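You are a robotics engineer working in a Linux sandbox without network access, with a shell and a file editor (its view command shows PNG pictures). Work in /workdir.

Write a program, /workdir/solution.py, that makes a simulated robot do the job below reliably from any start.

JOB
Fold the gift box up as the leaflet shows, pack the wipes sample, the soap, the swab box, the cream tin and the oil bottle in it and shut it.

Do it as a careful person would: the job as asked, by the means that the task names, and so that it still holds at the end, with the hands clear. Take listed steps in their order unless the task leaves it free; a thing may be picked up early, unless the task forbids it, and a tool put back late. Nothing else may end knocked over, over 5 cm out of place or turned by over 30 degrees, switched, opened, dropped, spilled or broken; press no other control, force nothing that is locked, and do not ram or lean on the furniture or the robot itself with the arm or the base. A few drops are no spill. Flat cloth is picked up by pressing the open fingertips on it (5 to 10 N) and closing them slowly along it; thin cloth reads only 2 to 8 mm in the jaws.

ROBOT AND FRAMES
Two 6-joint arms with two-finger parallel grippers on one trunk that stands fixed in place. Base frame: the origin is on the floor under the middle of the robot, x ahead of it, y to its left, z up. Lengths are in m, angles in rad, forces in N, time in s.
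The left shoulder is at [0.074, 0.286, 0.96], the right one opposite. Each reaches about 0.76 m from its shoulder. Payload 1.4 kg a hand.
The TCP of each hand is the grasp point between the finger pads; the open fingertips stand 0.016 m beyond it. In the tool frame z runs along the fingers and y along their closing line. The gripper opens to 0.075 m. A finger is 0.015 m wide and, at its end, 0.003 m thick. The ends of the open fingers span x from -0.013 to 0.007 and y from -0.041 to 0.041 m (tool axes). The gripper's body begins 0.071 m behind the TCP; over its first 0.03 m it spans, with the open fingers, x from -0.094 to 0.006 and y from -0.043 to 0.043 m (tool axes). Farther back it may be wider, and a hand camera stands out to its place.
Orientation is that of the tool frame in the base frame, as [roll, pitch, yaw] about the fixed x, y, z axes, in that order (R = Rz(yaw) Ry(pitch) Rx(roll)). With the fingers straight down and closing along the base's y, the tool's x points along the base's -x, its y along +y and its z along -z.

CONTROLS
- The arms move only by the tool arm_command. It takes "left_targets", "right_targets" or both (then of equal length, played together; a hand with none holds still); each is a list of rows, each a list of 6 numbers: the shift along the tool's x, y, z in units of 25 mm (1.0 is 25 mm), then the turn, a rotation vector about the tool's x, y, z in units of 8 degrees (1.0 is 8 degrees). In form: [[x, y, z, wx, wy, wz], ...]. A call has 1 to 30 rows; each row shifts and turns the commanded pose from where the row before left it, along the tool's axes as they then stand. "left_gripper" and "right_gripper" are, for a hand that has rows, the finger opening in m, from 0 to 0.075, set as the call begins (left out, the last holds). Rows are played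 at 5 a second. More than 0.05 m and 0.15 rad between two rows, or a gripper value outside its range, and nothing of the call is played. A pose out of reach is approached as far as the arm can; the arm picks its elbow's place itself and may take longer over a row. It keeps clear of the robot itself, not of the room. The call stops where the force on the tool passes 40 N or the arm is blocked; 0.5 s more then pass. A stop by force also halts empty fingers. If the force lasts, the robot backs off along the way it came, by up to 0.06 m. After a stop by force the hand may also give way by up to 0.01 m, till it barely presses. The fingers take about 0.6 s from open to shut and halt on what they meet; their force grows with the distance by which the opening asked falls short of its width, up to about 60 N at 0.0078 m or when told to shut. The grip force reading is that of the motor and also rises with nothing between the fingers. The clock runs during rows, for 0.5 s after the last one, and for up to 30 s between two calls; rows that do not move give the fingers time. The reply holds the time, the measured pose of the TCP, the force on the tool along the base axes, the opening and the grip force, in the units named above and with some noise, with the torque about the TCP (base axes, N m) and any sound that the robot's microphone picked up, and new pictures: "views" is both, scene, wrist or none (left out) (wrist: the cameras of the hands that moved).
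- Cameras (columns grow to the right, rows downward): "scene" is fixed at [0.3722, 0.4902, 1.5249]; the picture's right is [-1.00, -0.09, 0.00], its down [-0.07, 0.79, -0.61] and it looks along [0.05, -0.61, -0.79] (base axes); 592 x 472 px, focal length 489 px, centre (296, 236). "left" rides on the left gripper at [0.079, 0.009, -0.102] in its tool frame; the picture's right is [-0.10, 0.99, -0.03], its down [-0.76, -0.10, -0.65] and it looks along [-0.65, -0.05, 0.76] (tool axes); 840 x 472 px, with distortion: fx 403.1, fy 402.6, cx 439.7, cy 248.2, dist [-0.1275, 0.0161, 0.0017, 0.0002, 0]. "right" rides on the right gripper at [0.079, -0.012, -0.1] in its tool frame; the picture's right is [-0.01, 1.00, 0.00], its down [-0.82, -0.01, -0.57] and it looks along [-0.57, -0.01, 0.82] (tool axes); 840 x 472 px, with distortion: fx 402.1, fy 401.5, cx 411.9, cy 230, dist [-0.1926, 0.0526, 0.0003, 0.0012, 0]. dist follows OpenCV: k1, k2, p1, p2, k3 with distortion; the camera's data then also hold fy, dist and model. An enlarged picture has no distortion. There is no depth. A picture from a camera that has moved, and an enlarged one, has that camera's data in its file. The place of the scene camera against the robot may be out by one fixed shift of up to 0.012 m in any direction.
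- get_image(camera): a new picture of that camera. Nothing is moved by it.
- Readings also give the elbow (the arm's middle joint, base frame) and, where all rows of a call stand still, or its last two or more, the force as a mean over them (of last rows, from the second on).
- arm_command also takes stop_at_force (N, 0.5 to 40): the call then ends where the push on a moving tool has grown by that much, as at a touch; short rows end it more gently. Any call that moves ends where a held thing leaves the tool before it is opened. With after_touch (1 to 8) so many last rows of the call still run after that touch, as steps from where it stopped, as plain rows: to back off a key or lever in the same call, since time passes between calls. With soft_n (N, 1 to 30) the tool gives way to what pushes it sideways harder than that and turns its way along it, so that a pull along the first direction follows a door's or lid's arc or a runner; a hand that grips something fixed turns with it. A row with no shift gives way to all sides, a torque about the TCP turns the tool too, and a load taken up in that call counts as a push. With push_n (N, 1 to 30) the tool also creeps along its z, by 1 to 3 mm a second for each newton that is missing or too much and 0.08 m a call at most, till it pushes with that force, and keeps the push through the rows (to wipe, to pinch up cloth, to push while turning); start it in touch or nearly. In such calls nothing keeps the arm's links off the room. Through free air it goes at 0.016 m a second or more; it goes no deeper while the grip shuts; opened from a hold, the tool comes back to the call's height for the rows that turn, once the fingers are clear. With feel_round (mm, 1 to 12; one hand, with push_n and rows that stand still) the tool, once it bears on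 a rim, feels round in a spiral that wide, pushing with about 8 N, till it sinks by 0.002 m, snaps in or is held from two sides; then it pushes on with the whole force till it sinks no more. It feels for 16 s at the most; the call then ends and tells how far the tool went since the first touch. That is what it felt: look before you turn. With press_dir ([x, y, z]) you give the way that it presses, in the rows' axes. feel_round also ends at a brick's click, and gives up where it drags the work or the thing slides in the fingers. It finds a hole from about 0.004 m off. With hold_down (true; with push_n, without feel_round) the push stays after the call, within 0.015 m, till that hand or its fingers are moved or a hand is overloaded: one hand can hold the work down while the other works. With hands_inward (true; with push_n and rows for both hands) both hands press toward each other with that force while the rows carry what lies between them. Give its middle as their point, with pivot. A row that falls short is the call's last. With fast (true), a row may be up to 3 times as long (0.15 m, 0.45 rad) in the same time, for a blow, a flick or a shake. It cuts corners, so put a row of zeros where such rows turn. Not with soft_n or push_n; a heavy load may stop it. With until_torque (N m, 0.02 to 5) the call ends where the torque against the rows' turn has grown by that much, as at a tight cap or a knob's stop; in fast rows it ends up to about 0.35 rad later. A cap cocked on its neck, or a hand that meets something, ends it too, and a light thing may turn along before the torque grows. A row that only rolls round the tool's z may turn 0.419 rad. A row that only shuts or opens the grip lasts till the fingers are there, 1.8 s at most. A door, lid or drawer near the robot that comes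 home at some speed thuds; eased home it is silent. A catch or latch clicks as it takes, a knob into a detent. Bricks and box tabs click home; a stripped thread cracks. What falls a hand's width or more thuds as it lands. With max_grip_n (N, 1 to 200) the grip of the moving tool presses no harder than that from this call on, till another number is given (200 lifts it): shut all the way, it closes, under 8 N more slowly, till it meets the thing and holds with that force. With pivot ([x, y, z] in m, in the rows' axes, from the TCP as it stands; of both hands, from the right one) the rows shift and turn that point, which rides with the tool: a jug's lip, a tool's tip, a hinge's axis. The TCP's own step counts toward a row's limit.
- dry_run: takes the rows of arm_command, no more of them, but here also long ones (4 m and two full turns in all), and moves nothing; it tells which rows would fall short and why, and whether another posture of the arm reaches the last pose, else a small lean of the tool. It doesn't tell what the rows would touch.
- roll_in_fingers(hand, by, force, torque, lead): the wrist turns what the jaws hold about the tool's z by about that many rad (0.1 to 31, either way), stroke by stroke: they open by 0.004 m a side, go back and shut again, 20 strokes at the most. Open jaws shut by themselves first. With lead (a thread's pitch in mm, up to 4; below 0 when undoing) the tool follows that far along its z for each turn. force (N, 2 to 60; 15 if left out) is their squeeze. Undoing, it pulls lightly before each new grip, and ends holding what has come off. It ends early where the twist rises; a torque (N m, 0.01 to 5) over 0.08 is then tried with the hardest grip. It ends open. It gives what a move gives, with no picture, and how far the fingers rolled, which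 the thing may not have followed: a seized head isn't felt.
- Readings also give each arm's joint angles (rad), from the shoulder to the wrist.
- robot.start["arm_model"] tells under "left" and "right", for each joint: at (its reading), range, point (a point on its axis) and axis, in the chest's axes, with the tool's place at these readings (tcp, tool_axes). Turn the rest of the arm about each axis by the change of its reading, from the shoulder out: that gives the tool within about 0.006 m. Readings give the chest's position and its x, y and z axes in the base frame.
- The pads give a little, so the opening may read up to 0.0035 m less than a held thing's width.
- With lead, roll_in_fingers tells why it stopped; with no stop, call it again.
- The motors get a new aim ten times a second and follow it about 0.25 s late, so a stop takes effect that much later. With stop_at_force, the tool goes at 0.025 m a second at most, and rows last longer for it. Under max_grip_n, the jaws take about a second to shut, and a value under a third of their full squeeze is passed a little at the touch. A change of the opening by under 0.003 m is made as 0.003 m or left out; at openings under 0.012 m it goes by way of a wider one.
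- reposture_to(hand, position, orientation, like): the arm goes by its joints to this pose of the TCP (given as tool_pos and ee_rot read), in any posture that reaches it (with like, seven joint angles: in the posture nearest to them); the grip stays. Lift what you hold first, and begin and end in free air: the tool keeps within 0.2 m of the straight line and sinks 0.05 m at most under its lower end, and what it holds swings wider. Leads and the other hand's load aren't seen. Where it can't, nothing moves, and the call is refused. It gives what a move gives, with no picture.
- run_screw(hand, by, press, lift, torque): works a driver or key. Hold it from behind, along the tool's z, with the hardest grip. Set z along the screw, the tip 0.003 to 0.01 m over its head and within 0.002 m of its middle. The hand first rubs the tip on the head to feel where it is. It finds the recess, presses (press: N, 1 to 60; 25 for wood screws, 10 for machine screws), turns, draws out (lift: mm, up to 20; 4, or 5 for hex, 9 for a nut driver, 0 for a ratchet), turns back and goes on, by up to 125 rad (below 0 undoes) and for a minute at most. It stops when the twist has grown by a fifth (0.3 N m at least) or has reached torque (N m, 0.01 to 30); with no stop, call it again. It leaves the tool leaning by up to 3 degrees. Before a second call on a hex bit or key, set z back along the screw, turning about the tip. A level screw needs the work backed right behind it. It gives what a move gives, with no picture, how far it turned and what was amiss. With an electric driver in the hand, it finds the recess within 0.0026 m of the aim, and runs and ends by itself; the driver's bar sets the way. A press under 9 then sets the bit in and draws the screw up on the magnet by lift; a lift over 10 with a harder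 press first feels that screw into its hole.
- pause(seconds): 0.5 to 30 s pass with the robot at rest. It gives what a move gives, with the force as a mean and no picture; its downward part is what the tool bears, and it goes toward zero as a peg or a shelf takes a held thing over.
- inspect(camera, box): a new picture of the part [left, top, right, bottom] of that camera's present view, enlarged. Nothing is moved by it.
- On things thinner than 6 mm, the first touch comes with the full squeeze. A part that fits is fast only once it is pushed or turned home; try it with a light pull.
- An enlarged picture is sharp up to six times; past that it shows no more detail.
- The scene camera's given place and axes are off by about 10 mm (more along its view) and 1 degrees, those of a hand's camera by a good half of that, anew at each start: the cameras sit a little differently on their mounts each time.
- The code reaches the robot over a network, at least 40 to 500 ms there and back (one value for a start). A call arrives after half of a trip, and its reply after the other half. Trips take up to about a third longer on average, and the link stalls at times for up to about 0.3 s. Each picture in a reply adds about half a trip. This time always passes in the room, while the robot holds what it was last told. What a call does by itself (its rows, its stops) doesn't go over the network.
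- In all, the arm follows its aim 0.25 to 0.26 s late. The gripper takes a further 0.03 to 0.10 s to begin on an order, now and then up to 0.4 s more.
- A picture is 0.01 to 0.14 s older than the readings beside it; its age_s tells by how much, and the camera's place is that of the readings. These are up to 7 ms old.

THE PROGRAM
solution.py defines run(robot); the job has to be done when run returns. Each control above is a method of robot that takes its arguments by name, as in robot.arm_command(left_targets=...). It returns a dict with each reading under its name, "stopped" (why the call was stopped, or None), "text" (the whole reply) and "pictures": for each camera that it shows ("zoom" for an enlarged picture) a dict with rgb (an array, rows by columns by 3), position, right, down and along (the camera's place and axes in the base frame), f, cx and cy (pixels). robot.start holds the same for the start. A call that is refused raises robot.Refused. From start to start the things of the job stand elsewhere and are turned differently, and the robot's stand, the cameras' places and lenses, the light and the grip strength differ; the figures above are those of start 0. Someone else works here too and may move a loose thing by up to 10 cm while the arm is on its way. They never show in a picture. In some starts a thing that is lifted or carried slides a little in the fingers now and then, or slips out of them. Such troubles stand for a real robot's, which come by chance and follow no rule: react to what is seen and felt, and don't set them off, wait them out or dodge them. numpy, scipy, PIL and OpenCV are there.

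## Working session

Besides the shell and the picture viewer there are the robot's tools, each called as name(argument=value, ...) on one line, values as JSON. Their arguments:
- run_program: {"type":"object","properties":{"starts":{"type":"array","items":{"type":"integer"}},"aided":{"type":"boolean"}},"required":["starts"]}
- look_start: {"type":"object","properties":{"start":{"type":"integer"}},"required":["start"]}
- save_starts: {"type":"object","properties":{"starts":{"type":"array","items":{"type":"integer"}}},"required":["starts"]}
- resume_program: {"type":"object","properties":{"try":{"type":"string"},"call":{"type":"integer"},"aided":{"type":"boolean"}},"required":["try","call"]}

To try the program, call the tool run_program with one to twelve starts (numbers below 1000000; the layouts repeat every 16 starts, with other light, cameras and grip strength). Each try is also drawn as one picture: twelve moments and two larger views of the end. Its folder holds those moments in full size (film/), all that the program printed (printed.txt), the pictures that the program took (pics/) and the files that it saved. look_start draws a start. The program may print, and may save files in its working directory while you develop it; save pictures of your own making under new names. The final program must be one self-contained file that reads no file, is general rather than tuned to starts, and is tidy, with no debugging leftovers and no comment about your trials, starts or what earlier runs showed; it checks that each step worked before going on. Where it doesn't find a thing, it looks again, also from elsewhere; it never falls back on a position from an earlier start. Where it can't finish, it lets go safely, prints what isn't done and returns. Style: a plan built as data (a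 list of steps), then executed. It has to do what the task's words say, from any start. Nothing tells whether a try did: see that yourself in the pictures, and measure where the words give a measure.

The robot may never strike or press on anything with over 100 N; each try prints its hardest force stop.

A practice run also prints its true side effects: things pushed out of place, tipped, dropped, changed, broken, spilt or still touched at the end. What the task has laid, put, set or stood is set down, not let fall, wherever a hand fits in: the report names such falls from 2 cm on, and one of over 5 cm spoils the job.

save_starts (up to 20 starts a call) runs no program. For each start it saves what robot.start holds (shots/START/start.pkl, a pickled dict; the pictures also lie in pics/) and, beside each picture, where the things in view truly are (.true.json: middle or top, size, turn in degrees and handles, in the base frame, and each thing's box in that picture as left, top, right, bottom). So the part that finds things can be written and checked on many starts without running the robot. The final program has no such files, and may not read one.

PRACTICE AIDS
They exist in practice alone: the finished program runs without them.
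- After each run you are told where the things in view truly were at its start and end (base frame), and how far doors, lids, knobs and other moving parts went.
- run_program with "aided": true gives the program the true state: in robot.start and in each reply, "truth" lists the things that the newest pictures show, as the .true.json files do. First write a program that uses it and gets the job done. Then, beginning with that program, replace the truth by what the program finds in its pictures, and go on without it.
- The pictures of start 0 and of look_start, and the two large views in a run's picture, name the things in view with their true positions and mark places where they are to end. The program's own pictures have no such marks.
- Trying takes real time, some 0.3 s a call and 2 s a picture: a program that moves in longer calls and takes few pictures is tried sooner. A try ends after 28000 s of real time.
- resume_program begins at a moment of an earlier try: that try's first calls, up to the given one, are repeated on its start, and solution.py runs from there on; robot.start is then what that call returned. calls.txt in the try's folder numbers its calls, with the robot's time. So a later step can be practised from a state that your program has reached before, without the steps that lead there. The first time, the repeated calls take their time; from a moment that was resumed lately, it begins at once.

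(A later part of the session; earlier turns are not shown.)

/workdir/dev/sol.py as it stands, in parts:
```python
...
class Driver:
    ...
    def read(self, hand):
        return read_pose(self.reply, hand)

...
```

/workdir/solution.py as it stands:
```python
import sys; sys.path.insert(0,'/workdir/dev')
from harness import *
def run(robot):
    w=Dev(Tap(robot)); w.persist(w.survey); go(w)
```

```bash
cd /workdir && cat src/g_job.py src/gg_watch.py
```

```text
# ---------------------------------------------------------------- the worker

PARKED = {'left': np.array([60., 5, 5, 80, 0, 0]), 'right': np.array([-60., 5, 5, 80, 0, 0])}
LADEN_HAND = np.r_[hand_points(75), [[0, -38, 0], [0, 0, 0], [0, 38, 0]]]


class Worker:
    """Knows where things are, and moves the arms among them."""

    def __init__(self, robot):
        self.driver = Driver(robot)
        self.arms = {hand: Arm(hand) for hand in HANDS}
        self.trims = {hand: np.zeros(3) for hand in HANDS}
        self.sunk = 0
        self.chance = np.random.default_rng(0)
        self.table = 740.
        self.place = None
        self.angles = dict(FLAT)
        self.expected = {}
        self.gifts = {}
        self.fixed = empty_map()
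        self.support = empty_map()

    @property
    def box(self):
        return self.on_table(self.place)

    def on_table(self, places):
        return at(places[..., 0], places[..., 1], self.table) @ rz(places[..., 2])

    def gift_points(self, name):
        return carry(self.on_table(self.gifts[name]), GIFTS[name].points)

    def in_box(self, name):
        return name in self.gifts and (np.abs(carry(inv(self.box), self.gift_points(name))[:, :2]) < [128, 72]).all()

    def loose_gifts(self):
        return [name for name in self.gifts if not self.in_box(name)]

    def move_box(self, place):
        """Notes a new place for the box and what is in it."""
        for name in list(filter(self.in_box, self.gifts)):
            self.gifts[name] = place_of(self.on_table(place) @ inv(self.box) @ self.on_table(self.gifts[name]))
        self.place = place

    def gift_heights(self, names):
        heights = empty_map()
        for name in names:
            stamp(heights, self.gift_points(name)[:len(GIFTS[name].outline)], GIFTS[name].size[2])
        return heights

    def relief(self, but=()):
        heights = np.maximum(self.fixed, self.gift_heights(self.gifts.keys() - but))
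        if self.place is not None:
            points = carry(self.box, np.r_[box_points(self.angles), box_points({**self.angles, **self.expected})])
            raised = empty_map()
            np.maximum.at(raised, cells_of(points), points[:, 2] - self.table - 2 * HALF_BOARD)
            heights = np.maximum(heights, cv2.morphologyEx(raised, cv2.MORPH_CLOSE, np.ones((5, 5))))
        return Relief(self.table, heights)

    def room_for(self, hand, joints, other_joints, relief):
        """The least gap between the arm and the room, the trunk or the other arm."""
        arm, balls = self.arms[hand], arm_balls(hand, joints)
        hull = carry(arm.mount() @ hand_pose(hand, joints + arm.errors[:6]), LADEN_HAND)
        return np.min([relief.gap(hull).min(-1) - 8, hull[..., 2].min(-1) - self.table,
                       relief.gap(balls[..., OF_FOREARM, :]).min(-1) - 45, trunk_room(balls) - 5,
                       arms_apart(balls, arm_balls(OTHER[hand], other_joints)) - 15], 0)

    def route(self, hand, goal):
        """Joint angles along a free way to the goal."""
        start, other, relief = self.driver.joints(hand), self.driver.joints(OTHER[hand]), self.relief()
        ends, shares = np.array([start, goal]), np.linspace(0, 1, 13)[1:, None]
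        end_room, end_tips = self.room_for(hand, ends, other, relief), hand_pose(hand, ends)[:, :3, 3]
        via, found = ends.mean(0), []
        for count, spread in ((1, 0), (60, 12), (200, 30), (100, 8)):
            vias = via + self.chance.normal(0, spread, (count, 1, 6))
            vias = vias[(joint_room(vias[:, 0]) > 2) | (count == 1)]
            ways = np.concatenate([start + (vias - start) * shares, vias + (goal - vias) * shares], 1)
            from_ends = norm(hand_pose(hand, ways)[..., None, :3, 3] - end_tips)
            wanted = np.minimum((end_room - 3 + from_ends / 4).min(-1), 30)
            lack = np.maximum(wanted - self.room_for(hand, ways, other, relief), 0).sum(1)
            found += zip(20 * lack + norm(np.diff(ways, axis=1)).sum(1), lack, vias[:, 0], ways)
            _, least, via, way = min(found, key=lambda entry: entry[0])
            if least == 0:
                break
        return way

    def rows_along(self, hand, way):
        """Rows that follow the joint angles in strides as long as allowed."""
        way = np.r_[[self.driver.joints(hand)], way]
        fine = np.array([np.interp(np.linspace(0, 1, 241), np.linspace(0, 1, len(way)), joint) for joint in way.T]).T
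        poses = hand_pose(hand, fine)
        steps = to_vector(inv(poses[:-1]) @ poses[1:])
        effort = np.r_[0, np.maximum(norm(steps[:, :3]) / 36, norm(steps[:, 3:]) / 7).cumsum()]
        marks = np.linspace(0, effort[-1], int(effort[-1]) + 2)[1:-1]
        return self.driver.rows_through(hand, [*poses[np.searchsorted(effort, marks)], poses[-1]], 46, 8.5)

    def travel(self, hand, goal, opening=75):
        self.driver.play({hand: self.rows_along(hand, self.route(hand, goal))}, **grip_of(hand, opening))
        self.driver.anchor(hand)
        self.trims[hand] = np.zeros(3)

    def park(self, *hands):
        for hand in hands or HANDS:
            if np.abs(self.driver.joints(hand) - PARKED[hand]).max() > 1:
                self.travel(hand, PARKED[hand])

    def rows_of(self, move, frame):
        keys = [key.placed(at(*self.trims[move.hand]) @ frame) for key in move.keys]
        poses = [self.arms[move.hand].command(key.pose, key.force, key.moment) for key in keys]
        return self.driver.rows_through(move.hand, poses, move.stride, move.swing)

    def tips(self, hand):
        return self.arms[hand].true_pose(self.driver.read(hand))[:3, 3]

    def miss(self, move, frame):
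        return (frame @ move.keys[-1].pose)[:3, 3] - self.tips(move.hand)

    def close_in(self, move, frame):
        """Trims the commands till the hand truly stands at the last key."""
        for _ in range(4):
            if norm(self.miss(move, frame)) > 1.5:
                self.trims[move.hand] = np.clip(self.trims[move.hand] + .8 * self.miss(move, frame), -12, 12)
                self.driver.play({move.hand: self.rows_of(replace(move, keys=move.keys[-1:] * 3), frame)})

    def await_hold(self, hand, least, most):
        """Gives the fingers time for as long as they still close, and checks their opening."""
        former = np.inf
        while most < self.driver.opening(hand) < former - .3:
            former = self.driver.opening(hand)
            self.driver.play({hand: [self.driver.commanded[hand]]}, 1)
        if not least < self.driver.opening(hand) <= most:
            raise Mishap('the fingers do not hold what they should')

    def do(self, move, frame):
        if move.unless and move.unless(self):
            return
        height = self.tips(move.hand)[2]
        if move.arrive:
            self.travel(move.hand, self.arms[move.hand].joints(frame @ move.keys[0].pose), move.opening)
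        else:
            paths = {part.hand: self.rows_of(part, frame) for part in (move, move.together) if part}
            self.driver.play(paths, move.wait, move.loosely, move.snaps, **grip_of(move.hand, move.opening, move.squeeze))
        self.sunk = height - self.tips(move.hand)[2]
        if move.holds:
            self.await_hold(move.hand, *move.holds)
        if move.check and not move.check(self):
            raise Mishap('the card does not give way')
        if move.exactly:
            self.close_in(move, frame)
        if move.locates:
            across = (frame @ move.keys[-1].pose)[:3, 0] * [1, 1, 0]
            self.move_box(self.place - across * (self.miss(move, frame) @ across))

    def make_way(self, moves, frame):
        """Takes the other arm out of the way of the hand that moves first."""
        hand = moves[0].hand
        poses = frame @ np.array([key.pose for move in moves if move.hand == hand for key in move.keys])
        other = arm_balls(OTHER[hand], self.driver.joints(OTHER[hand]))
        if arms_apart(arm_balls(hand, self.arms[hand].joints(poses)), other).min() < 60 or (
                other[0, 2] < self.table + 190 and all(move.hand == hand for move in moves)):
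            self.park(OTHER[hand])

    def perform(self, moves, frame):
        self.make_way(moves, frame)
        for move in moves:
            self.do(move, frame)

    def persist(self, deed):
        """Tries a few times what the job cannot go on without."""
        for _ in range(3):
            try:
                return deed()
            except TROUBLES as mishap:
                print(f'  trouble: {mishap}')
                self.let_go()
        raise Lost('the trouble does not go away')

    def let_go(self):
        """Takes the load off each hand that is low, opens it a little and draws it out along its fingers."""
        for hand in HANDS:
            pose = self.driver.read(hand)
            if pose[2, 3] < self.table + 120:
                pose = at(z=14 * (self.driver.opening(hand) < .8)) @ pose
                with suppress(Mishap):
                    self.driver.play({hand: self.driver.rows_through(hand, [pose], 10)})
                joints = np.clip(joints_for(hand, at(z=[0, 0, 10, 30]) @ pose @ at(z=[0, 0, 35, 60])), *(JOINT_RANGE * .99))
                with suppress(Mishap):
                    self.driver.play({hand: self.driver.rows_through(hand, hand_pose(hand, joints), 15)},
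                                     **grip_of(hand, self.driver.opening(hand) + 16))
# ---------------------------------------------------------------- looking

class Watcher(Worker):
    """Finds out where things are."""

    def __init__(self, robot):
        super().__init__(robot)
        self.lenses = {hand: View(robot.start['pictures'][hand], hand, self.driver.read(hand)) for hand in HANDS}
        self.views, self.sightings, self.missed = [], [], {}

    def picture(self, hand):
        reply = self.driver.robot.get_image(camera=hand)
        read = read_pose(reply, hand) if hand + '_tool_pos' in reply else self.driver.read(hand)
        other_arm = arm_balls(OTHER[hand], self.driver.joints(OTHER[hand]))
        return self.corrected(View(reply['pictures'][hand], hand, read, self.driver.opening(hand), other_arm))

    def corrected(self, view):
        view.pose = self.arms[view.hand].true_camera(view.read, view.given)
        return view

    def lookouts(self, hand, middle, heights, count):
        """Poses round a spot that the hand is free to take, and the joint angles for them."""
        low, high = [-400, -400, heights[0], -180, 0, -180], [400, 400, heights[1], 180, 50, 180]
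        x, y, z, way, lean, roll = self.chance.uniform(low, high, (count, 6)).T
        poses = at(middle[0] + x, middle[1] + y, self.table + z) @ rz(way) @ ry(lean) @ rz(roll)
        joints = self.arms[hand].joints(poses)
        free = joint_room(joints) > 4
        room = partial(self.room_for, hand, other_joints=self.driver.joints(OTHER[hand]), relief=self.relief())
        free[free] = in_batches(room, joints[free]) > 30
        return poses[free], joints[free]

    def take_watch(self, hand, points, eyes=()):
        """Moves a hand to where its camera sees the points well, from another side than the eyes; gives the camera's place."""
        middle, lens = points.mean(0), self.lenses[hand]
        poses, joints = self.lookouts(hand, middle, (130, 330), 16000)
        if not len(poses):
            raise Mishap('there is no place to look from')
        cameras = (poses @ inv(lens.read) @ lens.given)[:, :3, 3]
        rays = (cameras - middle) / norm(cameras - middle)[:, None]
        merit = (2 * in_sight(lens, poses, points).mean(1) - norm(cameras - middle) / 600 + np.minimum(rays[:, 2], .88)
                 - np.abs(joints - self.driver.joints(hand)).max(1) / 700)
        for eye in eyes:
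            merit -= rays @ (eye - middle) / norm(eye - middle)
        if len(eyes) % 2:
            merit -= 2 * shadowed(eyes[-1], points, arm_balls(hand, joints)).mean(1)
        other_arm = arm_balls(OTHER[hand], self.driver.joints(OTHER[hand]))
        best = max(np.argsort(-merit)[:60], key=lambda i: merit[i] - 2 * np.mean(
            behind_trunk(cameras[i], points) | shadowed(cameras[i], points, other_arm) & len(eyes) % 2))
        self.travel(hand, joints[best])
        return cameras[best]

    def look_round(self, hand, middle):
        """A view of the table round this spot."""
        self.take_watch(hand, np.c_[grid_round(np.array(middle), 150, 60).reshape(-1, 2), np.full(36, self.table)])
        return self.picture(hand)

    def spot_blank(self):
        """Finds the blank by the scene camera or else by looking round, and makes sure of it by a hand camera."""
        self.place, self.fixed = None, np.where(MAP_XY[..., 0] < 480, 150, TALLEST).astype(np.float32)
        self.park()
        views = [View(reply['pictures']['scene']) for reply in (self.driver.robot.start, self.driver.robot.get_image(camera='scene'))]
        for hand, y in product(HANDS, (None, 250, None, 100, 400)):
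            guess, _ = find_blank(views, self.table)
            self.park(OTHER[hand])
            view = self.look_round(hand, (370, y) if y else carry(self.on_table(guess), [[0, 50, 0]])[0, :2])
            views.append(view)
            for veer, place in product((0, -20, 20, -40, 40), (guess, find_blank([view], self.table)[0])):
                found = camera_on_blank(view, inv(self.on_table(place) @ at(y=50) @ rz(veer) @ at(y=-50)) @ view.pose, 90)
                if found:
                    self.place = place_of(view.pose @ inv(found[0]))
                    return
        raise Mishap('the flat box is not to be seen')

    def blank_cells(self):
        return stamp(empty_map(), carry(self.box, np.pad(BLANK, ((0, 0), (0, 1)))), 1)

    def sight_blank(self, hand, count, heights, share):
        """Takes pictures of the blank from postures that differ as much as they can."""
        self.park(OTHER[hand])
        poses, joints = self.lookouts(hand, carry(self.box, [[0, 50, 0]])[0], heights, 50000)
        shown = in_sight(self.lenses[hand], poses, carry(self.box, along_edges(BLANK, 30, 4)[0])).mean(1)
        merit = np.minimum(shown, share) - norm(poses[:, :2, 3] - self.place[:2]) / 3000
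        joints = joints[np.argsort(-merit)[:max(20, len(poses) // 9)]]
        taken = [joints_for(hand, view.read) for view, _, _ in self.sightings if view.hand == hand]
        chosen = []
        for _ in range(min(count, len(joints))):
            apart = norm((joints[:, None] - np.array(taken + chosen or [joints.mean(0)])) * [1, 1, 1, 1.5, 2, .7]).min(1)
            chosen.append(joints[apart.argmax() if taken or chosen else apart.argmin()])
        while chosen:
            self.travel(hand, chosen.pop(np.abs(np.array(chosen) - self.driver.joints(hand)).max(1).argmin()))
            self.note_blank(self.picture(hand))

    def note_blank(self, view):
        self.views.append(view)
        found = camera_on_blank(view, inv(self.box) @ view.pose)
        if found:
            self.sightings.append((view, *found))
            self.place, self.table = calibrate(self.arms, self.sightings, self.place, self.table)

    def map_table(self):
        self.support, _ = map_room(list(map(self.corrected, self.views)), self.table, self.blank_cells(), [])
        self.gifts, self.fixed = {}, empty_map()
        for name in sorted(GIFTS, key=lambda name: GIFTS[name].tint is None):
            others = [] if GIFTS[name].tint else list(self.gifts.values())
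            self.seek(name, self.views, *((np.mean(others, 0), 330) if others else (self.place, 700)), .22)
        self.support, self.fixed = map_room(self.views, self.table, self.blank_cells(), list(map(self.gift_points, self.gifts)))

    def survey(self):
        """Finds the blank, the gifts and all else on the table, and gauges the arms and cameras by the blank."""
        self.spot_blank()
        self.fixed[self.blank_cells() > 0] = 0
        self.views, self.sightings = [], []
        for hand, outward in zip(HANDS, (1, -1)):
            self.sight_blank(hand, 5, (120, 300), .65)
            for x, y in ((330, 260), (480, 330), (370, 420)):
                self.views.append(self.look_round(hand, (x, carry(self.box, [[0, 50, 0]])[0, 1] + outward * y)))
        if min(sum(view.hand == hand for view, _, _ in self.sightings) for hand in HANDS) < 2:
            raise Mishap('the flat box has not been seen well enough')
        self.map_table()
        for hand in reversed(HANDS):
            self.sight_blank(hand, 5, (45, 130), .45)
        self.map_table()

    def hidden(self, view, points):
        return behind_robot(view, points) | behind_panels(view.pose[:3, 3], points, placed_panels(self.box, self.angles))

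    def seek(self, name, views, middle, reach, least=.3):
        """Notes the place of a gift if the views show it near this spot, and tells whether they do."""
        taken = np.maximum(self.fixed, self.gift_heights(self.gifts.keys() - {name})) > 0
        images = [(view, tints(view)) for view in views]
        spot = partial(spot_gift, GIFTS[name], images, self.table, hidden=self.hidden, taken=shrunk(taken, 5) | (self.support < -30))
        rough, _ = spot(grid_round(middle, reach, CELL), range(0, 360, 20))
        place, match = spot(grid_round(rough, 66, 1.5), range(-180, 180, 3))
        if match > least:
            self.gifts[name] = place
        return match > least

    def newly_missed(self, name, place):
        """Notes that a glance has missed a thing; that counts for nothing where a closer search has found it since the last miss."""
        former, self.missed[name] = self.missed.get(name, np.inf), place
        return norm((place - former)[:2]) > 14

    def confirm(self, name, hand):
        """Checks by the camera of the hand above a gift that it lies there; a shallow view tells little of its distance."""
        former, view = self.gifts[name], self.picture(hand)
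        seen = self.seek(name, [view], former, 60, .17)
        x, y, z = np.r_[former[:2], self.table] - view.pose[:3, 3]
        sight, doubt = rz(atan2(y, x))[:3, :3], np.hypot([2 - 4 * np.hypot(x, y) / z, 2, 3], 5)
        shift = GIFTS[name].shift(former, self.gifts[name]) @ sight
        seen = seen and norm(shift / doubt) < 3.5
        if not seen and self.newly_missed(name, former):
            self.search(name, self.gifts.pop(name))
            raise Mishap(f'the {name} is not where it was')
        self.gifts[name] = former + seen * sight @ (shift * (5 / doubt) ** 2)

    def search(self, name, first):
        """Looks for a lost gift all over the table, beginning at this place."""
        spots = sorted(product((300, 480), range(-350, 700, 200)), key=lambda spot: norm(spot - first[:2]))
        for middle in [first[:2], first[:2], self.place[:2], *spots]:
            hand = 'left' if middle[1] > 0 else 'right'
            self.park(OTHER[hand])
            view = self.look_round(hand, middle)
            if self.seek(name, [view], np.array(middle), 250):
                self.take_watch(hand, self.gift_points(name))
                if self.seek(name, [view, self.picture(hand)], self.gifts.pop(name), 60, .33):
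                    return
        raise Mishap(f'the {name} is not to be found')

    def box_fit(self, views, place, scatter=35):
        likely = [np.r_[place, [angles[name] for name in FLAT]] for angles in ({**self.angles, **self.expected}, self.angles)]
        return BoxFit(views, self.table, likely, self.chance, scatter)

    def track(self, views):
        """Notes where the views show the box. Gives its angles, how well it agrees with the views, and whether that is beyond doubt."""
        found = self.box_fit(views, self.place).best()
        if found[0] < .45:
            found = max(found, self.box_fit(views, self.box_fit(views, self.place, 100).roughly()).best(), key=lambda fit: fit[0])
        agreement, state, sure = found
        if agreement > 0:
            self.move_box(state[:3])
        return dict(zip(FLAT, state[3:])), agreement, sure

    def confirm_box(self, hand):
        """Checks by the camera of the hand above the box that it lies there, and corrects its place for that hand."""
        fit = self.box_fit([self.picture(hand)], self.place)
        fit.spreads[:3] = 4, 4, .7
        states = np.array([fit.polished(state)[0] for state in (fit.slid(fit.likely[0]), fit.likely[0])])
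        state = states[fit.rating(states).argmax()]
        seen = norm((state[:3] - self.place) * [1, 1, 2]) < 14
        if not seen and self.newly_missed('box', self.place):
            raise Mishap('the box has been moved')
        if seen and fit.agreement(state) > .5:
            self.move_box(state[:3])

    def look(self):
        """Finds anew where the box lies, how it is folded and where the gifts in and near it are."""
        angles = {**self.angles, **self.expected}
        points = np.r_[self.chance.choice(box_points(angles), 35), self.chance.choice(box_points(angles, self.expected or PANELS), 25)]
        views, eyes = [], []
        for turn in range(4):
            for hand in sorted(HANDS, key=lambda hand: self.driver.read(hand)[2, 3]):
                eyes.append(self.take_watch(hand, carry(self.box, points), eyes))
            views = views[-2:] + [self.picture(hand) for hand in HANDS]
            angles, agreement, sure = self.track(views)
            if agreement > .45 and (sure or turn):
                break
        if agreement < .1:
            raise Lost('the box does not lie on the table as it should')
        self.angles, self.expected = angles, {}
        for name, former in list(self.gifts.items()):
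            if self.seek(name, views, former, 150, .42) and norm((self.gifts[name] - former)[:2]) < 15:
                self.gifts[name] = former
```

```bash
cd /workdir && cat src/h_plan.py
```

```text
# ---------------------------------------------------------------- finding a way

@dataclass
class Ways:
    """The ways to do a knack: moves from `work` and, if there are any, one of the `holds` by the other hand.

    The knack moves the panel `moved` with all that hangs on it. The panels in `rests` need the table under them;
    the others that hang on `lifts` need room above.
    """
    work: list
    holds: list = ()
    moved: str = None
    rests: tuple = ()
    lifts: str = None
    turns: str = 'whh'

    def woven(self, work, hold):
        """The moves of both hands in one list; the first `turns` go to the work, the hold or both."""
        work, hold = iter(work), iter(hold)
        first = [replace(next(work), together=next(hold)) if who == 'b' else next(work if who == 'w' else hold) for who in self.turns]
        return [*first, *work, *hold]


def variants(knack, *choices):
    """The knack with each mix of the choices; the last choice changes most slowly."""
    return [knack(*choice[::-1]) for choice in product(*choices[::-1])]


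def sampled(moves):
    """Keys that stand for the moves, and the hand's hull at each."""
    keys, hulls, opening = [], [], 75
    for move in filter(lambda move: not move.unless, moves):
        opening = np.mean(move.holds) if move.holds else opening if move.opening is None else move.opening
        for key in move.keys:
            hull = carry(key.pose, hand_points(opening))
            if not keys or key is move.keys[-1] and np.any(key.force) or norm(hull - hulls[-1]).max() > (
                    12 if key is move.keys[-1] else 50):
                keys.append(key)
                hulls.append(hull)
    return keys, np.array(hulls)


def hull_of(moves):
    return sampled(moves)[1].reshape(-1, 3)


HAND_BLOCKS = np.array([[[0, -44, 150], [43, 50, 63]], [[0, 55, 124], [18, 46, 17]], [[0, -32, 74], [30, 38, 13]]])


def clears_box(moves, points):
    """Whether the body of the hand stays off the table and off these points of the box."""
    keys, hulls = sampled(moves)
    local = carry(inv(np.array([key.pose for key in keys])), points)
    touched = (np.abs(local[:, :, None] - HAND_BLOCKS[:, 0]) < HAND_BLOCKS[:, 1] + 5).all(-1).any()
    return not touched and hulls[:, hand_points(0)[:, 2] > 60, 2].min() > 8


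def clears_walls(moves):
    """Whether the fingers stay within the walls of the box."""
    points = hull_of(moves)
    return (np.abs(points[points[:, 2] < 54, :2] - [0, 3]) < [116, 61]).all()


def cheapest_ways(usable, turning, toll):
    """Costs of sliding the box from the first place of a grid to each, and the node before each on the way.

    `usable` tells for each grip at which places it works, and `turning` whether it can turn the box;
    the nodes of an added last layer are the box let go.
    """
    nodes = np.arange(usable.size + toll.size).reshape(-1, *toll.shape)
    gripped, free = nodes[:-1][usable], np.broadcast_to(nodes[-1], usable.shape)[usable]
    links = [(free, gripped, np.where(turning, 300., 500.)[gripped // toll.size]), (gripped, free, np.ones(len(free)))]
    for step in product((-1, 0, 1), repeat=3):
        both = usable & np.roll(usable, step, (1, 2, 3)) & (turning | (step[2] == 0))[:, None, None, None]
        links.append((np.roll(nodes[:-1], step, (1, 2, 3))[both], nodes[:-1][both],
                      np.broadcast_to(toll, both.shape)[both] + 20 * norm(step)))
    starts, ends, costs = (np.concatenate(column) for column in zip(*links))
    graph = csr_matrix((costs, (starts, ends)), (nodes.size, nodes.size))
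    totals, before = dijkstra(graph, indices=usable.size, return_predecessors=True)
    return totals[usable.size:], before


class Planner(Watcher):
    """Picks the way to do a knack, and first shifts the box or the gifts where there is no room for any."""

    def __init__(self, robot):
        super().__init__(robot)
        self.pinned, self.least_leeway, self.cramped = set(), 0, False

    def fixed_relief(self):
        return Relief(self.table, np.maximum(self.fixed, self.gift_heights(self.pinned & self.gifts.keys())))

    def margins(self, moves, frames, relief):
        """For the moves made in each of the frames: the leeway, roughly in degrees, and the arm's balls."""
        hand, (keys, hulls) = moves[0].hand, sampled(moves)
        joints = self.arms[hand].joints(frames[:, None] @ np.array([key.pose for key in keys]))
        pressed = np.reshape([key.pose[:3, 3] for key in keys if key.force[2] < -5], (-1, 3))
        footing = self.support[cells_of(carry(frames, pressed))].min(1, initial=999)
        margin, balls = np.minimum(joint_room(joints).min(1), footing / 3) - 3, np.zeros(joints.shape[:2] + (len(BALL_RADII), 3))
        live = margin > 0
        if live.any():
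            turns = np.swapaxes(frames[live, :3, :3], 1, 2)
            aims = strained(hand, joints[live], [key.force for key in keys] @ turns, [key.moment for key in keys] @ turns)
            balls[live] = arm_balls(hand, joints[live])
            margin[live] = np.min([
                margin[live], joint_room(aims).min(1), trunk_room(balls[live]).min(1) / 2 - 5,
                trunk_room(arm_balls(hand, aims)).min(1) / 2 - 5,
                relief.gap(carry(frames[live], hulls.reshape(-1, 3))).min(1) / 2 - 2,
                relief.gap(balls[live][:, :, OF_FOREARM]).min((1, 2)) / 2 - 25], 0)
        return margin, balls

    def berth(self, frames, points):
        """How far the points, in each of the frames, stay from the small things that are no part of the job."""
        return distance_to((self.fixed > 0) & (distance_to(self.fixed > 160) > 70))[cells_of(carry(frames, points))].min(1)

    def best_ways(self, ways, frames, relief):
        """For each frame, the greatest leeway, and the first moves that have it or have enough."""
        still = box_points(self.angles, [name for name in PANELS if not hangs_on(name, ways.moved)])
        holds = [(hold, *self.margins(hold, frames, relief)) for hold in ways.holds if clears_box(hold, still)]
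        found = [(np.full(len(frames), -1.), None)]
        for moves in filter(lambda moves: clears_box(moves, still), ways.work):
            margin, balls = self.margins(moves, frames, relief)
            if not ways.holds:
                found.append((margin, moves))
            for hold, its_margin, its_balls in holds:
                both = np.minimum(margin, its_margin)
                live = both > 0
                if hold[0].hand != moves[0].hand and live.any():
                    for key in range(its_balls.shape[1]):
                        both[live] = np.minimum(both[live], arms_apart(balls[live], its_balls[live, key:key + 1]).min(1))
                        live = both > 0
                    found.append((both, ways.woven(moves, hold)))
        margins = np.array([margin for margin, _ in found])
        feet = [(0, 0), PANELS[ways.moved or 'floor'].hinge, *(corner * .7 for name in ways.rests for corner in PANELS[name].outline)]
        footing = self.support[cells_of(carry(frames, np.pad(feet, ((0, 0), (0, 1)))))].min(1)
        lifted = [name for name in PANELS if hangs_on(name, ways.lifts) and not any(hangs_on(name, rest) for rest in ways.rests)]
        headroom = carry(frames, box_points(self.angles, lifted))[..., 0].min(1) - 190 if lifted else footing
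        berth = self.berth(frames, box_points(self.angles)[::2]) + (15 if self.cramped else -36)
        leeway = np.min([margins.max(0), footing / 2, headroom / 2, berth / 3], 0)
        return leeway, [found[i][1] for i in np.minimum(margins, 7).argmax(0)]

    def drag_needed(self, ways):
        """How far the flat blank would have to be dragged for one of the ways."""
        spots = grid_round(self.place, 240, 30).reshape(-1, 2)
        leeway, _ = self.best_ways(ways, self.on_table(np.c_[spots, np.full(len(spots), self.place[2])]), self.fixed_relief())
        return norm(spots - self.place[:2])[leeway > 2].min(initial=600)

    def grips(self):
        """Knacks that take hold of the box and slide it along a way."""
        walls = [name for name in ('left side', 'right side') if self.angles[name] > 52]
        grips = [partial(slide_box, self.angles, *choice) for choice in product(walls, HANDS, SPINS, (0, -20, 20))]
        spots = () if self.angles['front wall'] > 80 else (-30, 50, 150) if self.angles['front wall'] < 10 else (50, 150)
        return grips + [partial(drag_blank, *choice) for choice in product(HANDS, spots, ALL_SPINS)]

    def slide_for(self, leeway, relief):
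        """Moves that slide the box to or toward a place where there is leeway, and its poses on the way."""
        steps = [np.fft.fftfreq(count, 1 / count) * step for count, step in ((27, 20), (41, 20), (36, 10))]
        places = self.place + np.stack(np.meshgrid(*steps, indexing='ij'), -1)
        free = (np.abs(places[..., :2] - [370, 140]) < [170, 310]).all(-1) | (norm(places - self.place) < 30)
        frames, points = self.on_table(places), box_points(self.angles)
        few, to_gifts = points[::4], distance_to(self.gift_heights(self.loose_gifts()) > 0)

        def room_at(some):
            placed, footing = carry(some, few), self.support[cells_of(carry(some, [points.mean(0), [0, 0, 0]]))]
            return np.min([relief.gap(placed).min(1) - 15, np.where(placed[..., 2] > 792, placed[..., 0] - 195, 99).min(1), footing.min(1) - 50], 0)

        room, toll = in_batches(room_at, frames[free]), np.zeros(free.shape)
        toll[free] = 120 * in_batches(lambda some: to_gifts[cells_of(carry(some, few))].min(1) < 15, frames[free]) - 5 * np.minimum(room, 0)
        free[free] = room >= min(0, room[0] - 3)
        grips = [grip for grip in self.grips() if clears_box(grip([at()]), points)]
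        usable = np.zeros((len(grips), *free.shape), bool)
        for i, grip in enumerate(grips):
            usable[i][free] = in_batches(lambda some: self.margins(grip([at()]), some, relief)[0], frames[free]) > 2
        costs, before = cheapest_ways(usable, np.array([grip.func is slide_box for grip in grips]), toll)
        frames, order = frames.reshape(-1, 4, 4), np.argsort(costs)[1:np.isfinite(costs).sum()]
        node, best = None, np.inf
        for first in range(0, len(order), 250):
            some = order[first:first + 250]
            if costs[some[0]] > best:
                break
            margin = leeway(frames[some])
            rating = np.where(margin > 1.5, costs[some] + 50 * np.maximum(7 - margin, 0), np.inf)
            if rating.min() < best:
                node, best = usable.size + some[rating.argmin()], rating.min()
        if node is None:
            raise NoRoom('there is no room for it')
        path = [node]
        while before[path[0]] != usable.size:
            path.insert(0, before[path[0]])
        leg = np.array(path[:np.argmax(np.array(path) >= usable.size)])
        way = frames[leg % free.size]
        return grips[leg[0] // free.size](list(inv(self.box) @ way)), way

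    def grasps(self, name, relief=None):
        """The hand, spin, tilt and step of each way to take a gift, the best first."""
        gift, relief, frame = GIFTS[name], relief or self.relief(but=[name]), self.on_table(self.gifts[name])
        grasps = product(HANDS, range(0, 360, 30 if gift.round else 180), range(-44, 45, 11), [0] if gift.round else (0, -15, 15))
        rated = [(self.margins(take(gift, *grasp), frame[None], relief)[0][0], grasp) for grasp in grasps]
        return [grasp for margin, grasp in sorted(rated, key=lambda way: np.abs(way[1][2:]).sum() / 4 - min(way[0], 8)) if margin > 0]

    def gifts_near(self, points):
        return [name for name in self.loose_gifts()
                if name not in self.pinned and GIFTS[name].gap(carry(inv(self.on_table(self.gifts[name])), points)).min() < 9]

    def carry_gift(self, name, grasp, moves, frame, place):
        """Takes a gift after a last look at it, sets it down by these moves and sees that it lies at its new place."""
        gift, hand = GIFTS[name], grasp[0]
        self.perform(take(gift, *grasp)[:1], self.on_table(self.gifts[name]))
        self.confirm(name, hand)
        source = self.gifts[name]
        try:
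            self.perform(take(gift, *grasp)[1:], self.on_table(source))
            self.perform(moves, frame)
        except Mishap:
            if gift.held[0] < self.driver.opening(hand) < gift.held[1]:
                self.perform(put(gift, *grasp), self.on_table(source))
            raise
        self.gifts[name] = place
        self.confirm(name, hand)

    def put_aside(self, name, keep_off, outward=1):
        """Moves a gift away from these points; one that cannot be moved counts as fixed for the rest of the step."""
        gift, relief = GIFTS[name], self.relief(but=[name])
        places = self.chance.uniform([200, -600, -180], [620, 780, 180], (16000, 3))
        places = places[((self.support > 45) & (distance_to(marked(keep_off)) > 60) & (distance_to(self.fixed > 0) > 50))[cells_of(places)]]
        frames = self.on_table(places)
        clear = relief.gap(carry(frames, np.r_[along_edges(gift.outline, 20, 1)[0], [[0, 0, 0]]])).min(1)
        merit = (outward * np.minimum(norm(places[:, :2] - [370, 120]), 500) - .5 * norm(places[:, :2] - self.gifts[name][:2])
                 + 4 * np.minimum(clear, 30) + 3 * np.minimum(self.berth(frames, gift.points), 80)
                 - 3 * np.maximum(norm(np.abs(places[:, :2]) - SHOULDER['left'][:2, 3]), 460))
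        for grasp in self.grasps(name):
            good = (self.margins(put(gift, *grasp[:3]), frames, relief)[0] > 5) & (clear > 12)
            if good.any():
                place = places[good][merit[good].argmax()]
                return self.carry_gift(name, grasp, put(gift, *grasp[:3]), self.on_table(place), place)
        self.pinned.add(name)

    def make_room(self, moves, way):
        """Puts aside the gifts that these moves or the box on its way would meet, and tells whether there were any."""
        swept = np.r_[carry(self.box, hull_of(moves)), carry(way, box_points(self.angles)).reshape(-1, 3)]
        near = self.gifts_near(swept)
        for name in sorted(near, key=lambda name: -len(self.grasps(name))):
            self.put_aside(name, swept[swept[:, 2] < self.table + 60])
        return bool(near)

    def shift_box(self, leeway, relief):
        moves, way = self.slide_for(leeway, relief)
        pinned = len(self.pinned)
        self.make_room(moves, way)
        if len(self.pinned) == pinned:
            self.work_on_box(moves)
            self.move_box(place_of(way[-1]))

    def prepare(self, make_ways):
        """The moves of a way that works, once all has been shifted for it."""
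        for _ in range(15):
            ways, relief = make_ways(self.angles), self.fixed_relief()
            (margin,), (moves,) = self.best_ways(ways, self.box[None], relief)
            if margin <= self.least_leeway:
                self.shift_box(lambda frames: self.best_ways(ways, frames, relief)[0] - self.least_leeway, relief)
            elif not self.make_room(moves, self.box):
                return moves
            self.look()
        raise Mishap('the box does not come to a good place')

    def draw_near(self, name):
        """Drags a gift toward the strip where the hands reach best."""
        x, y, _ = self.gifts[name]
        shift, frame, relief = np.array([370 - x, 250 * np.sign(y) - y]), at(x, y, self.table), self.relief(but=GIFTS)
        shift *= min(1, 110 / norm(shift))
        drags = variants(partial(drag_gift, GIFTS[name], shift), HANDS, variants(leaning, range(0, 360, 20), (15, 40, 52, 60), SPINS))
        leeway = np.array([self.margins(moves, frame[None], relief)[0][0] for moves in drags])
        if leeway.max() > 0:
            self.perform(drags[leeway.argmax()], frame)
            self.search(name, self.gifts.pop(name)[:2] + shift)

    def uncover(self, name):
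        """The ways to take a gift, once neither its place nor the box nor the other gifts keep the hands from it."""
        for _ in range(4):
            grasps, relief = self.grasps(name), self.fixed_relief()
            if grasps:
                return grasps
            grasps = self.grasps(name, relief)
            if not grasps:
                self.draw_near(name)
            for grasp in grasps[:1]:
                hull = carry(self.on_table(self.gifts[name]), hull_of(take(GIFTS[name], *grasp)))
                near = set(self.gifts_near(hull)) - {name}
                for other in near:
                    self.put_aside(other, hull)
                if not near:
                    gaps = distance_to(marked(hull))
                    self.shift_box(lambda frames: gaps[cells_of(carry(frames, box_points(self.angles)))].min(1) / 2 - 12, relief)
                    self.look()
        raise Mishap(f'the {name} cannot be got at')

    def work_on_box(self, moves, leaves=()):
        """Makes the moves, unless a look on arrival shows that the box has been moved."""
        self.make_way(moves, self.box)
        self.do(moves[0], self.box)
        self.confirm_box(moves[0].hand)
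        try:
            for move in moves[1:]:
                self.do(move, self.box)
        finally:
            self.expected = dict(leaves)

    def packed(self, name):
        """Whether a gift lies in the box: in its slot, or else where no hand can take it."""
        if not self.in_box(name):
            return False
        off = GIFTS[name].shift(GIFTS[name].slot, place_of(inv(self.box) @ self.on_table(self.gifts[name])))
        return norm(off) < 25 or not self.grasps(name)

    def pack(self, name):
        x, y, yaw = GIFTS[name].slot
        slot = at(x, y, 2 * HALF_BOARD) @ rz(yaw)
        pairs = []

        def ways(_):
            firsts = {(grasp[0], grasp[2]): grasp for grasp in reversed(self.uncover(name))}
            pairs[:] = [(grasp, put(GIFTS[name], hand, spin, tilt, frame=slot)) for (hand, tilt), grasp in firsts.items() for spin in SPINS]
            return Ways([moves for _, moves in pairs if clears_walls(moves)])

        if name not in self.gifts:
            self.search(name, self.place)
        if self.packed(name):
            return
        try:
            moves = self.prepare(ways)
        except NoRoom:
            self.put_aside(name, carry(self.box, box_points(self.angles)), outward=-1)
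            moves = self.prepare(ways)
        self.carry_gift(name, next(grasp for grasp, its in pairs if its is moves), moves, self.box, place_of(self.box @ slot))

    def attempt(self, step):
        self.pinned = set()
        if self.angles['front wall'] < 70:
            self.driver.clicks = 0
        try:
            step.do(self)
            self.least_leeway, self.cramped, self.missed = 0, False, {}
        except TROUBLES as mishap:
            print(f'  trouble: {mishap}')
            self.least_leeway = 4 * isinstance(mishap, OutOfReach)
            self.cramped |= isinstance(mishap, NoRoom)
            self.let_go()
        self.persist(self.look)
```

```bash
cd /workdir && cat src/i_steps.py
```

```text
# ---------------------------------------------------------------- the plan

@dataclass
class Fold:
    """A step that folds. It `leaves` panels at about these angles, and has worked once they have those it `needs` and `check` is met."""
    part: str
    what: str
    ways: callable
    leaves: dict
    needs: dict
    check: callable = None

    def done(self, job):
        folded = all(max(map(job.angles.get, np.atleast_1d(names))) >= angle for names, angle in self.needs.items())
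        return folded and (not self.check or self.check(job))

    def do(self, job):
        job.work_on_box(job.prepare(self.ways), self.leaves)


@dataclass
class Pack:
    part: str
    what: str

    def done(self, job):
        return job.packed(self.part)

    def do(self, job):
        job.pack(self.part)


TILTS, WIDE_TILTS, VEERS = (0, -15, 15), (0, -15, 15, -30, 30), (0, -30, 30)


def ways(knack, *choices, **terms):
    """Gives, for the panels' angles, the ways to do a knack with each mix of the choices."""
    return lambda angles: Ways(variants(partial(knack, angles), *choices), **terms)


def floor_holds(y, heading, lean):
    stances = variants(leaning, (heading - 40, heading, heading + 40), [lean], ALL_SPINS)
    return variants(hold_down, HANDS, [(0, y, 2 * HALF_BOARD)], stances)


def side_steps(side):
    wall, ears = side + ' side', (side + ' front ear', side + ' back ear')

    def levers(angles):
        return ways(lever_side, [max(ears, key=angles.get)], HANDS, SPINS, (0, -12, 12, -24, 24), moved=wall)(angles)

    return [
        Fold(wall, 'bend an ear up', ways(nip_ear, ears, HANDS, SPINS, moved=wall, rests=ears), dict.fromkeys(ears, 10), {ears: 11}),
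        Fold(wall, 'lever it up by that ear', levers, {wall: 33}, {wall: 18}),
        Fold(wall, 'stand it up', ways(partial(clamp_over, goal=112, moment=220, press=3, wait=8),
                                       [wall], HANDS, SPINS, (15, 35), WIDE_TILTS, moved=wall), {wall: 62}, {wall: 52})]


def crease_step(wall):
    return Fold(wall + "'s crease", 'press it home', ways(partial(clamp_over, goal=133, moment=220, press=3, wait=22),
                                                          [wall], HANDS, SPINS, (0, 15, 35), WIDE_TILTS, moved=wall), {wall: 80}, {wall: 73})


def ear_step(ear):
    return Fold(ear, 'turn it in', ways(twist_ear, [ear], HANDS, SPINS, moved=ear), {ear: 93}, {ear: 82})


def front_steps():
    wall, top, inner, ears = 'front wall', 'wall top', 'inner wall', ('left front ear', 'right front ear')
    holds = floor_holds(24, 90, 38)
    locked = dict.fromkeys((wall, top, inner, 'left side', 'right side', *ears), 89)
    return [
        Fold(wall, 'start its fold', ways(tip_box, ears, HANDS, SPINS, [48], rests=(wall, top, inner), lifts='floor'), {wall: 24}, {wall: 14}),
        Fold(wall, 'push it up', ways(partial(push_up, goal=91, reach=78, moment=250, wait=20),
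                                      [wall], HANDS, ALL_SPINS, VEERS, holds=holds, moved=wall, lifts=wall), {wall: 50}, {wall: 38}),
        Fold(wall, 'bend its top over', ways(partial(clamp_over, goal=136, moment=370, press=14, wait=16, depth=2, squeeze=36, exactly=True),
                                             [top], HANDS, SPINS, [38], TILTS, moved=wall, lifts=wall), {wall: 44, top: 53}, {top: 41}),
        Fold(wall, 'tuck the inner wall in', ways(tuck_front, HANDS, SPINS, (90, 270), TILTS, holds=holds, moved=wall, lifts=wall),
             locked, {wall: 80, top: 50, inner: 50}, latched)]


def lid_step(part):
    return Fold(part, 'start the fold of the back wall, which lifts the lid off the table',
                ways(tip_box, ('left back ear', 'right back ear'), HANDS, SPINS, [45], rests=('lid',), lifts='floor'),
                {'back wall': 18}, {'back wall': 10})


def wing_steps(wing):
    return [
        lid_step(wing),
        Fold(wing, 'start its fold', ways(partial(clamp_over, goal=108, moment=220, press=1, wait=3, depth=5, exactly=True),
                                          [wing], HANDS, SPINS, [40], WIDE_TILTS, moved='back wall'), {wing: 58}, {wing: 40}),
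        Fold(wing, 'crease it', ways(partial(sweep_over, goal=165, wait=18),
                                     [wing], HANDS, SPINS, TILTS, moved='back wall', rests=('lid',), lifts='floor'), {wing: 98}, {wing: 88})]


def closings(angles):
    holds = variants(partial(tuck_flap, angles), HANDS, WIDE_TILTS)
    return ways(shut_lid, HANDS, SPINS, TILTS, holds=holds, moved='back wall', lifts='floor', turns='whhwhhbhbb')(angles)


def order_of_sides(job):
    """The handier side comes first, unless the other one points away from the robot: a flat blank cannot be turned."""
    left, right = (job.drag_needed(side_steps(side)[0].ways(FLAT)) for side in HANDS)
    return HANDS if left + 700 * cos(job.place[2]) ** 3 < right else HANDS[::-1]


def make_plan(far, near):
    """The steps in the leaflet's order. Those for one part follow each other, and each makes the earlier ones needless."""
    back = 'back wall'
    return [
        *side_steps(far), *side_steps(near),
        *(crease_step(side + ' side') for side in (near, far)),
        *(ear_step(f'{side} {end} ear') for side in (far, near) for end in ('back', 'front')),
        *front_steps(),
        lid_step('flap'),
        Fold('flap', 'fold it in', ways(partial(clamp_over, goal=128, moment=340, press=3.5, wait=5),
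                                        ['flap'], HANDS, SPINS, [35], TILTS, moved=back), {'flap': 63}, {'flap': 52}),
        *wing_steps(near + ' wing'), *wing_steps(far + ' wing'),
        Fold(back, 'push it up', ways(partial(push_up, goal=98, reach=135, moment=330, wait=15),
                                      [back], HANDS, ALL_SPINS, VEERS, holds=floor_holds(-10, -90, 30), moved=back, lifts=back), {back: 47}, {back: 36}),
        *(Pack(name, what) for what in ('pack it', 'put it back in its slot') for name in GIFTS),
        Fold('lid', 'shut it with the wings and the flap inside', closings, {back: 88, 'lid': 95, 'flap': 86},
             {back: 82, 'lid': 85, 'flap': 45, 'left wing': 65, 'right wing': 65})]


def pending(job, steps):
    """The step of one part that is next, or None once the last has worked."""
    return next(iter(steps[max((i + 1 for i, step in enumerate(steps) if step.done(job)), default=0):]), None)


def execute(job, plan):
    """Works through the plan, looking after each step whether it has worked, and strikes out the parts that are done."""
    while plan:
        steps = list(takewhile(lambda step: step.part == plan[0].part, plan))
        for _ in range(8 + 3 * len(steps)):
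            step = pending(job, steps)
            if step:
                print(f'{step.part}: {step.what}')
                job.attempt(step)
        if pending(job, steps):
            raise Lost('the step does not work')
        del plan[:len(steps)]


def run(robot):
    job, plan = Planner(robot), make_plan(*HANDS)
    try:
        job.persist(job.survey)
        plan = make_plan(*order_of_sides(job))
        execute(job, plan)
        print('The box is folded, packed and shut.')
    except Lost as reason:
        print(f'Giving up, as {reason}. Not done: {", ".join(dict.fromkeys(step.part for step in plan))}.')
    with suppress(Lost):
        job.persist(job.park)
```

```bash
cd /workdir && dev/build; cp dev/sol.py solution.py && python -c "import ast,sys; ast.parse(open('solution.py').read()); print('ok')" && md5sum solution.py && df -h . | tail -1
```

```text
ok
eea3a148378ebb36ac539cf1674f6092  solution.py
/dev/vda        252G   24G   58G  29% /
```

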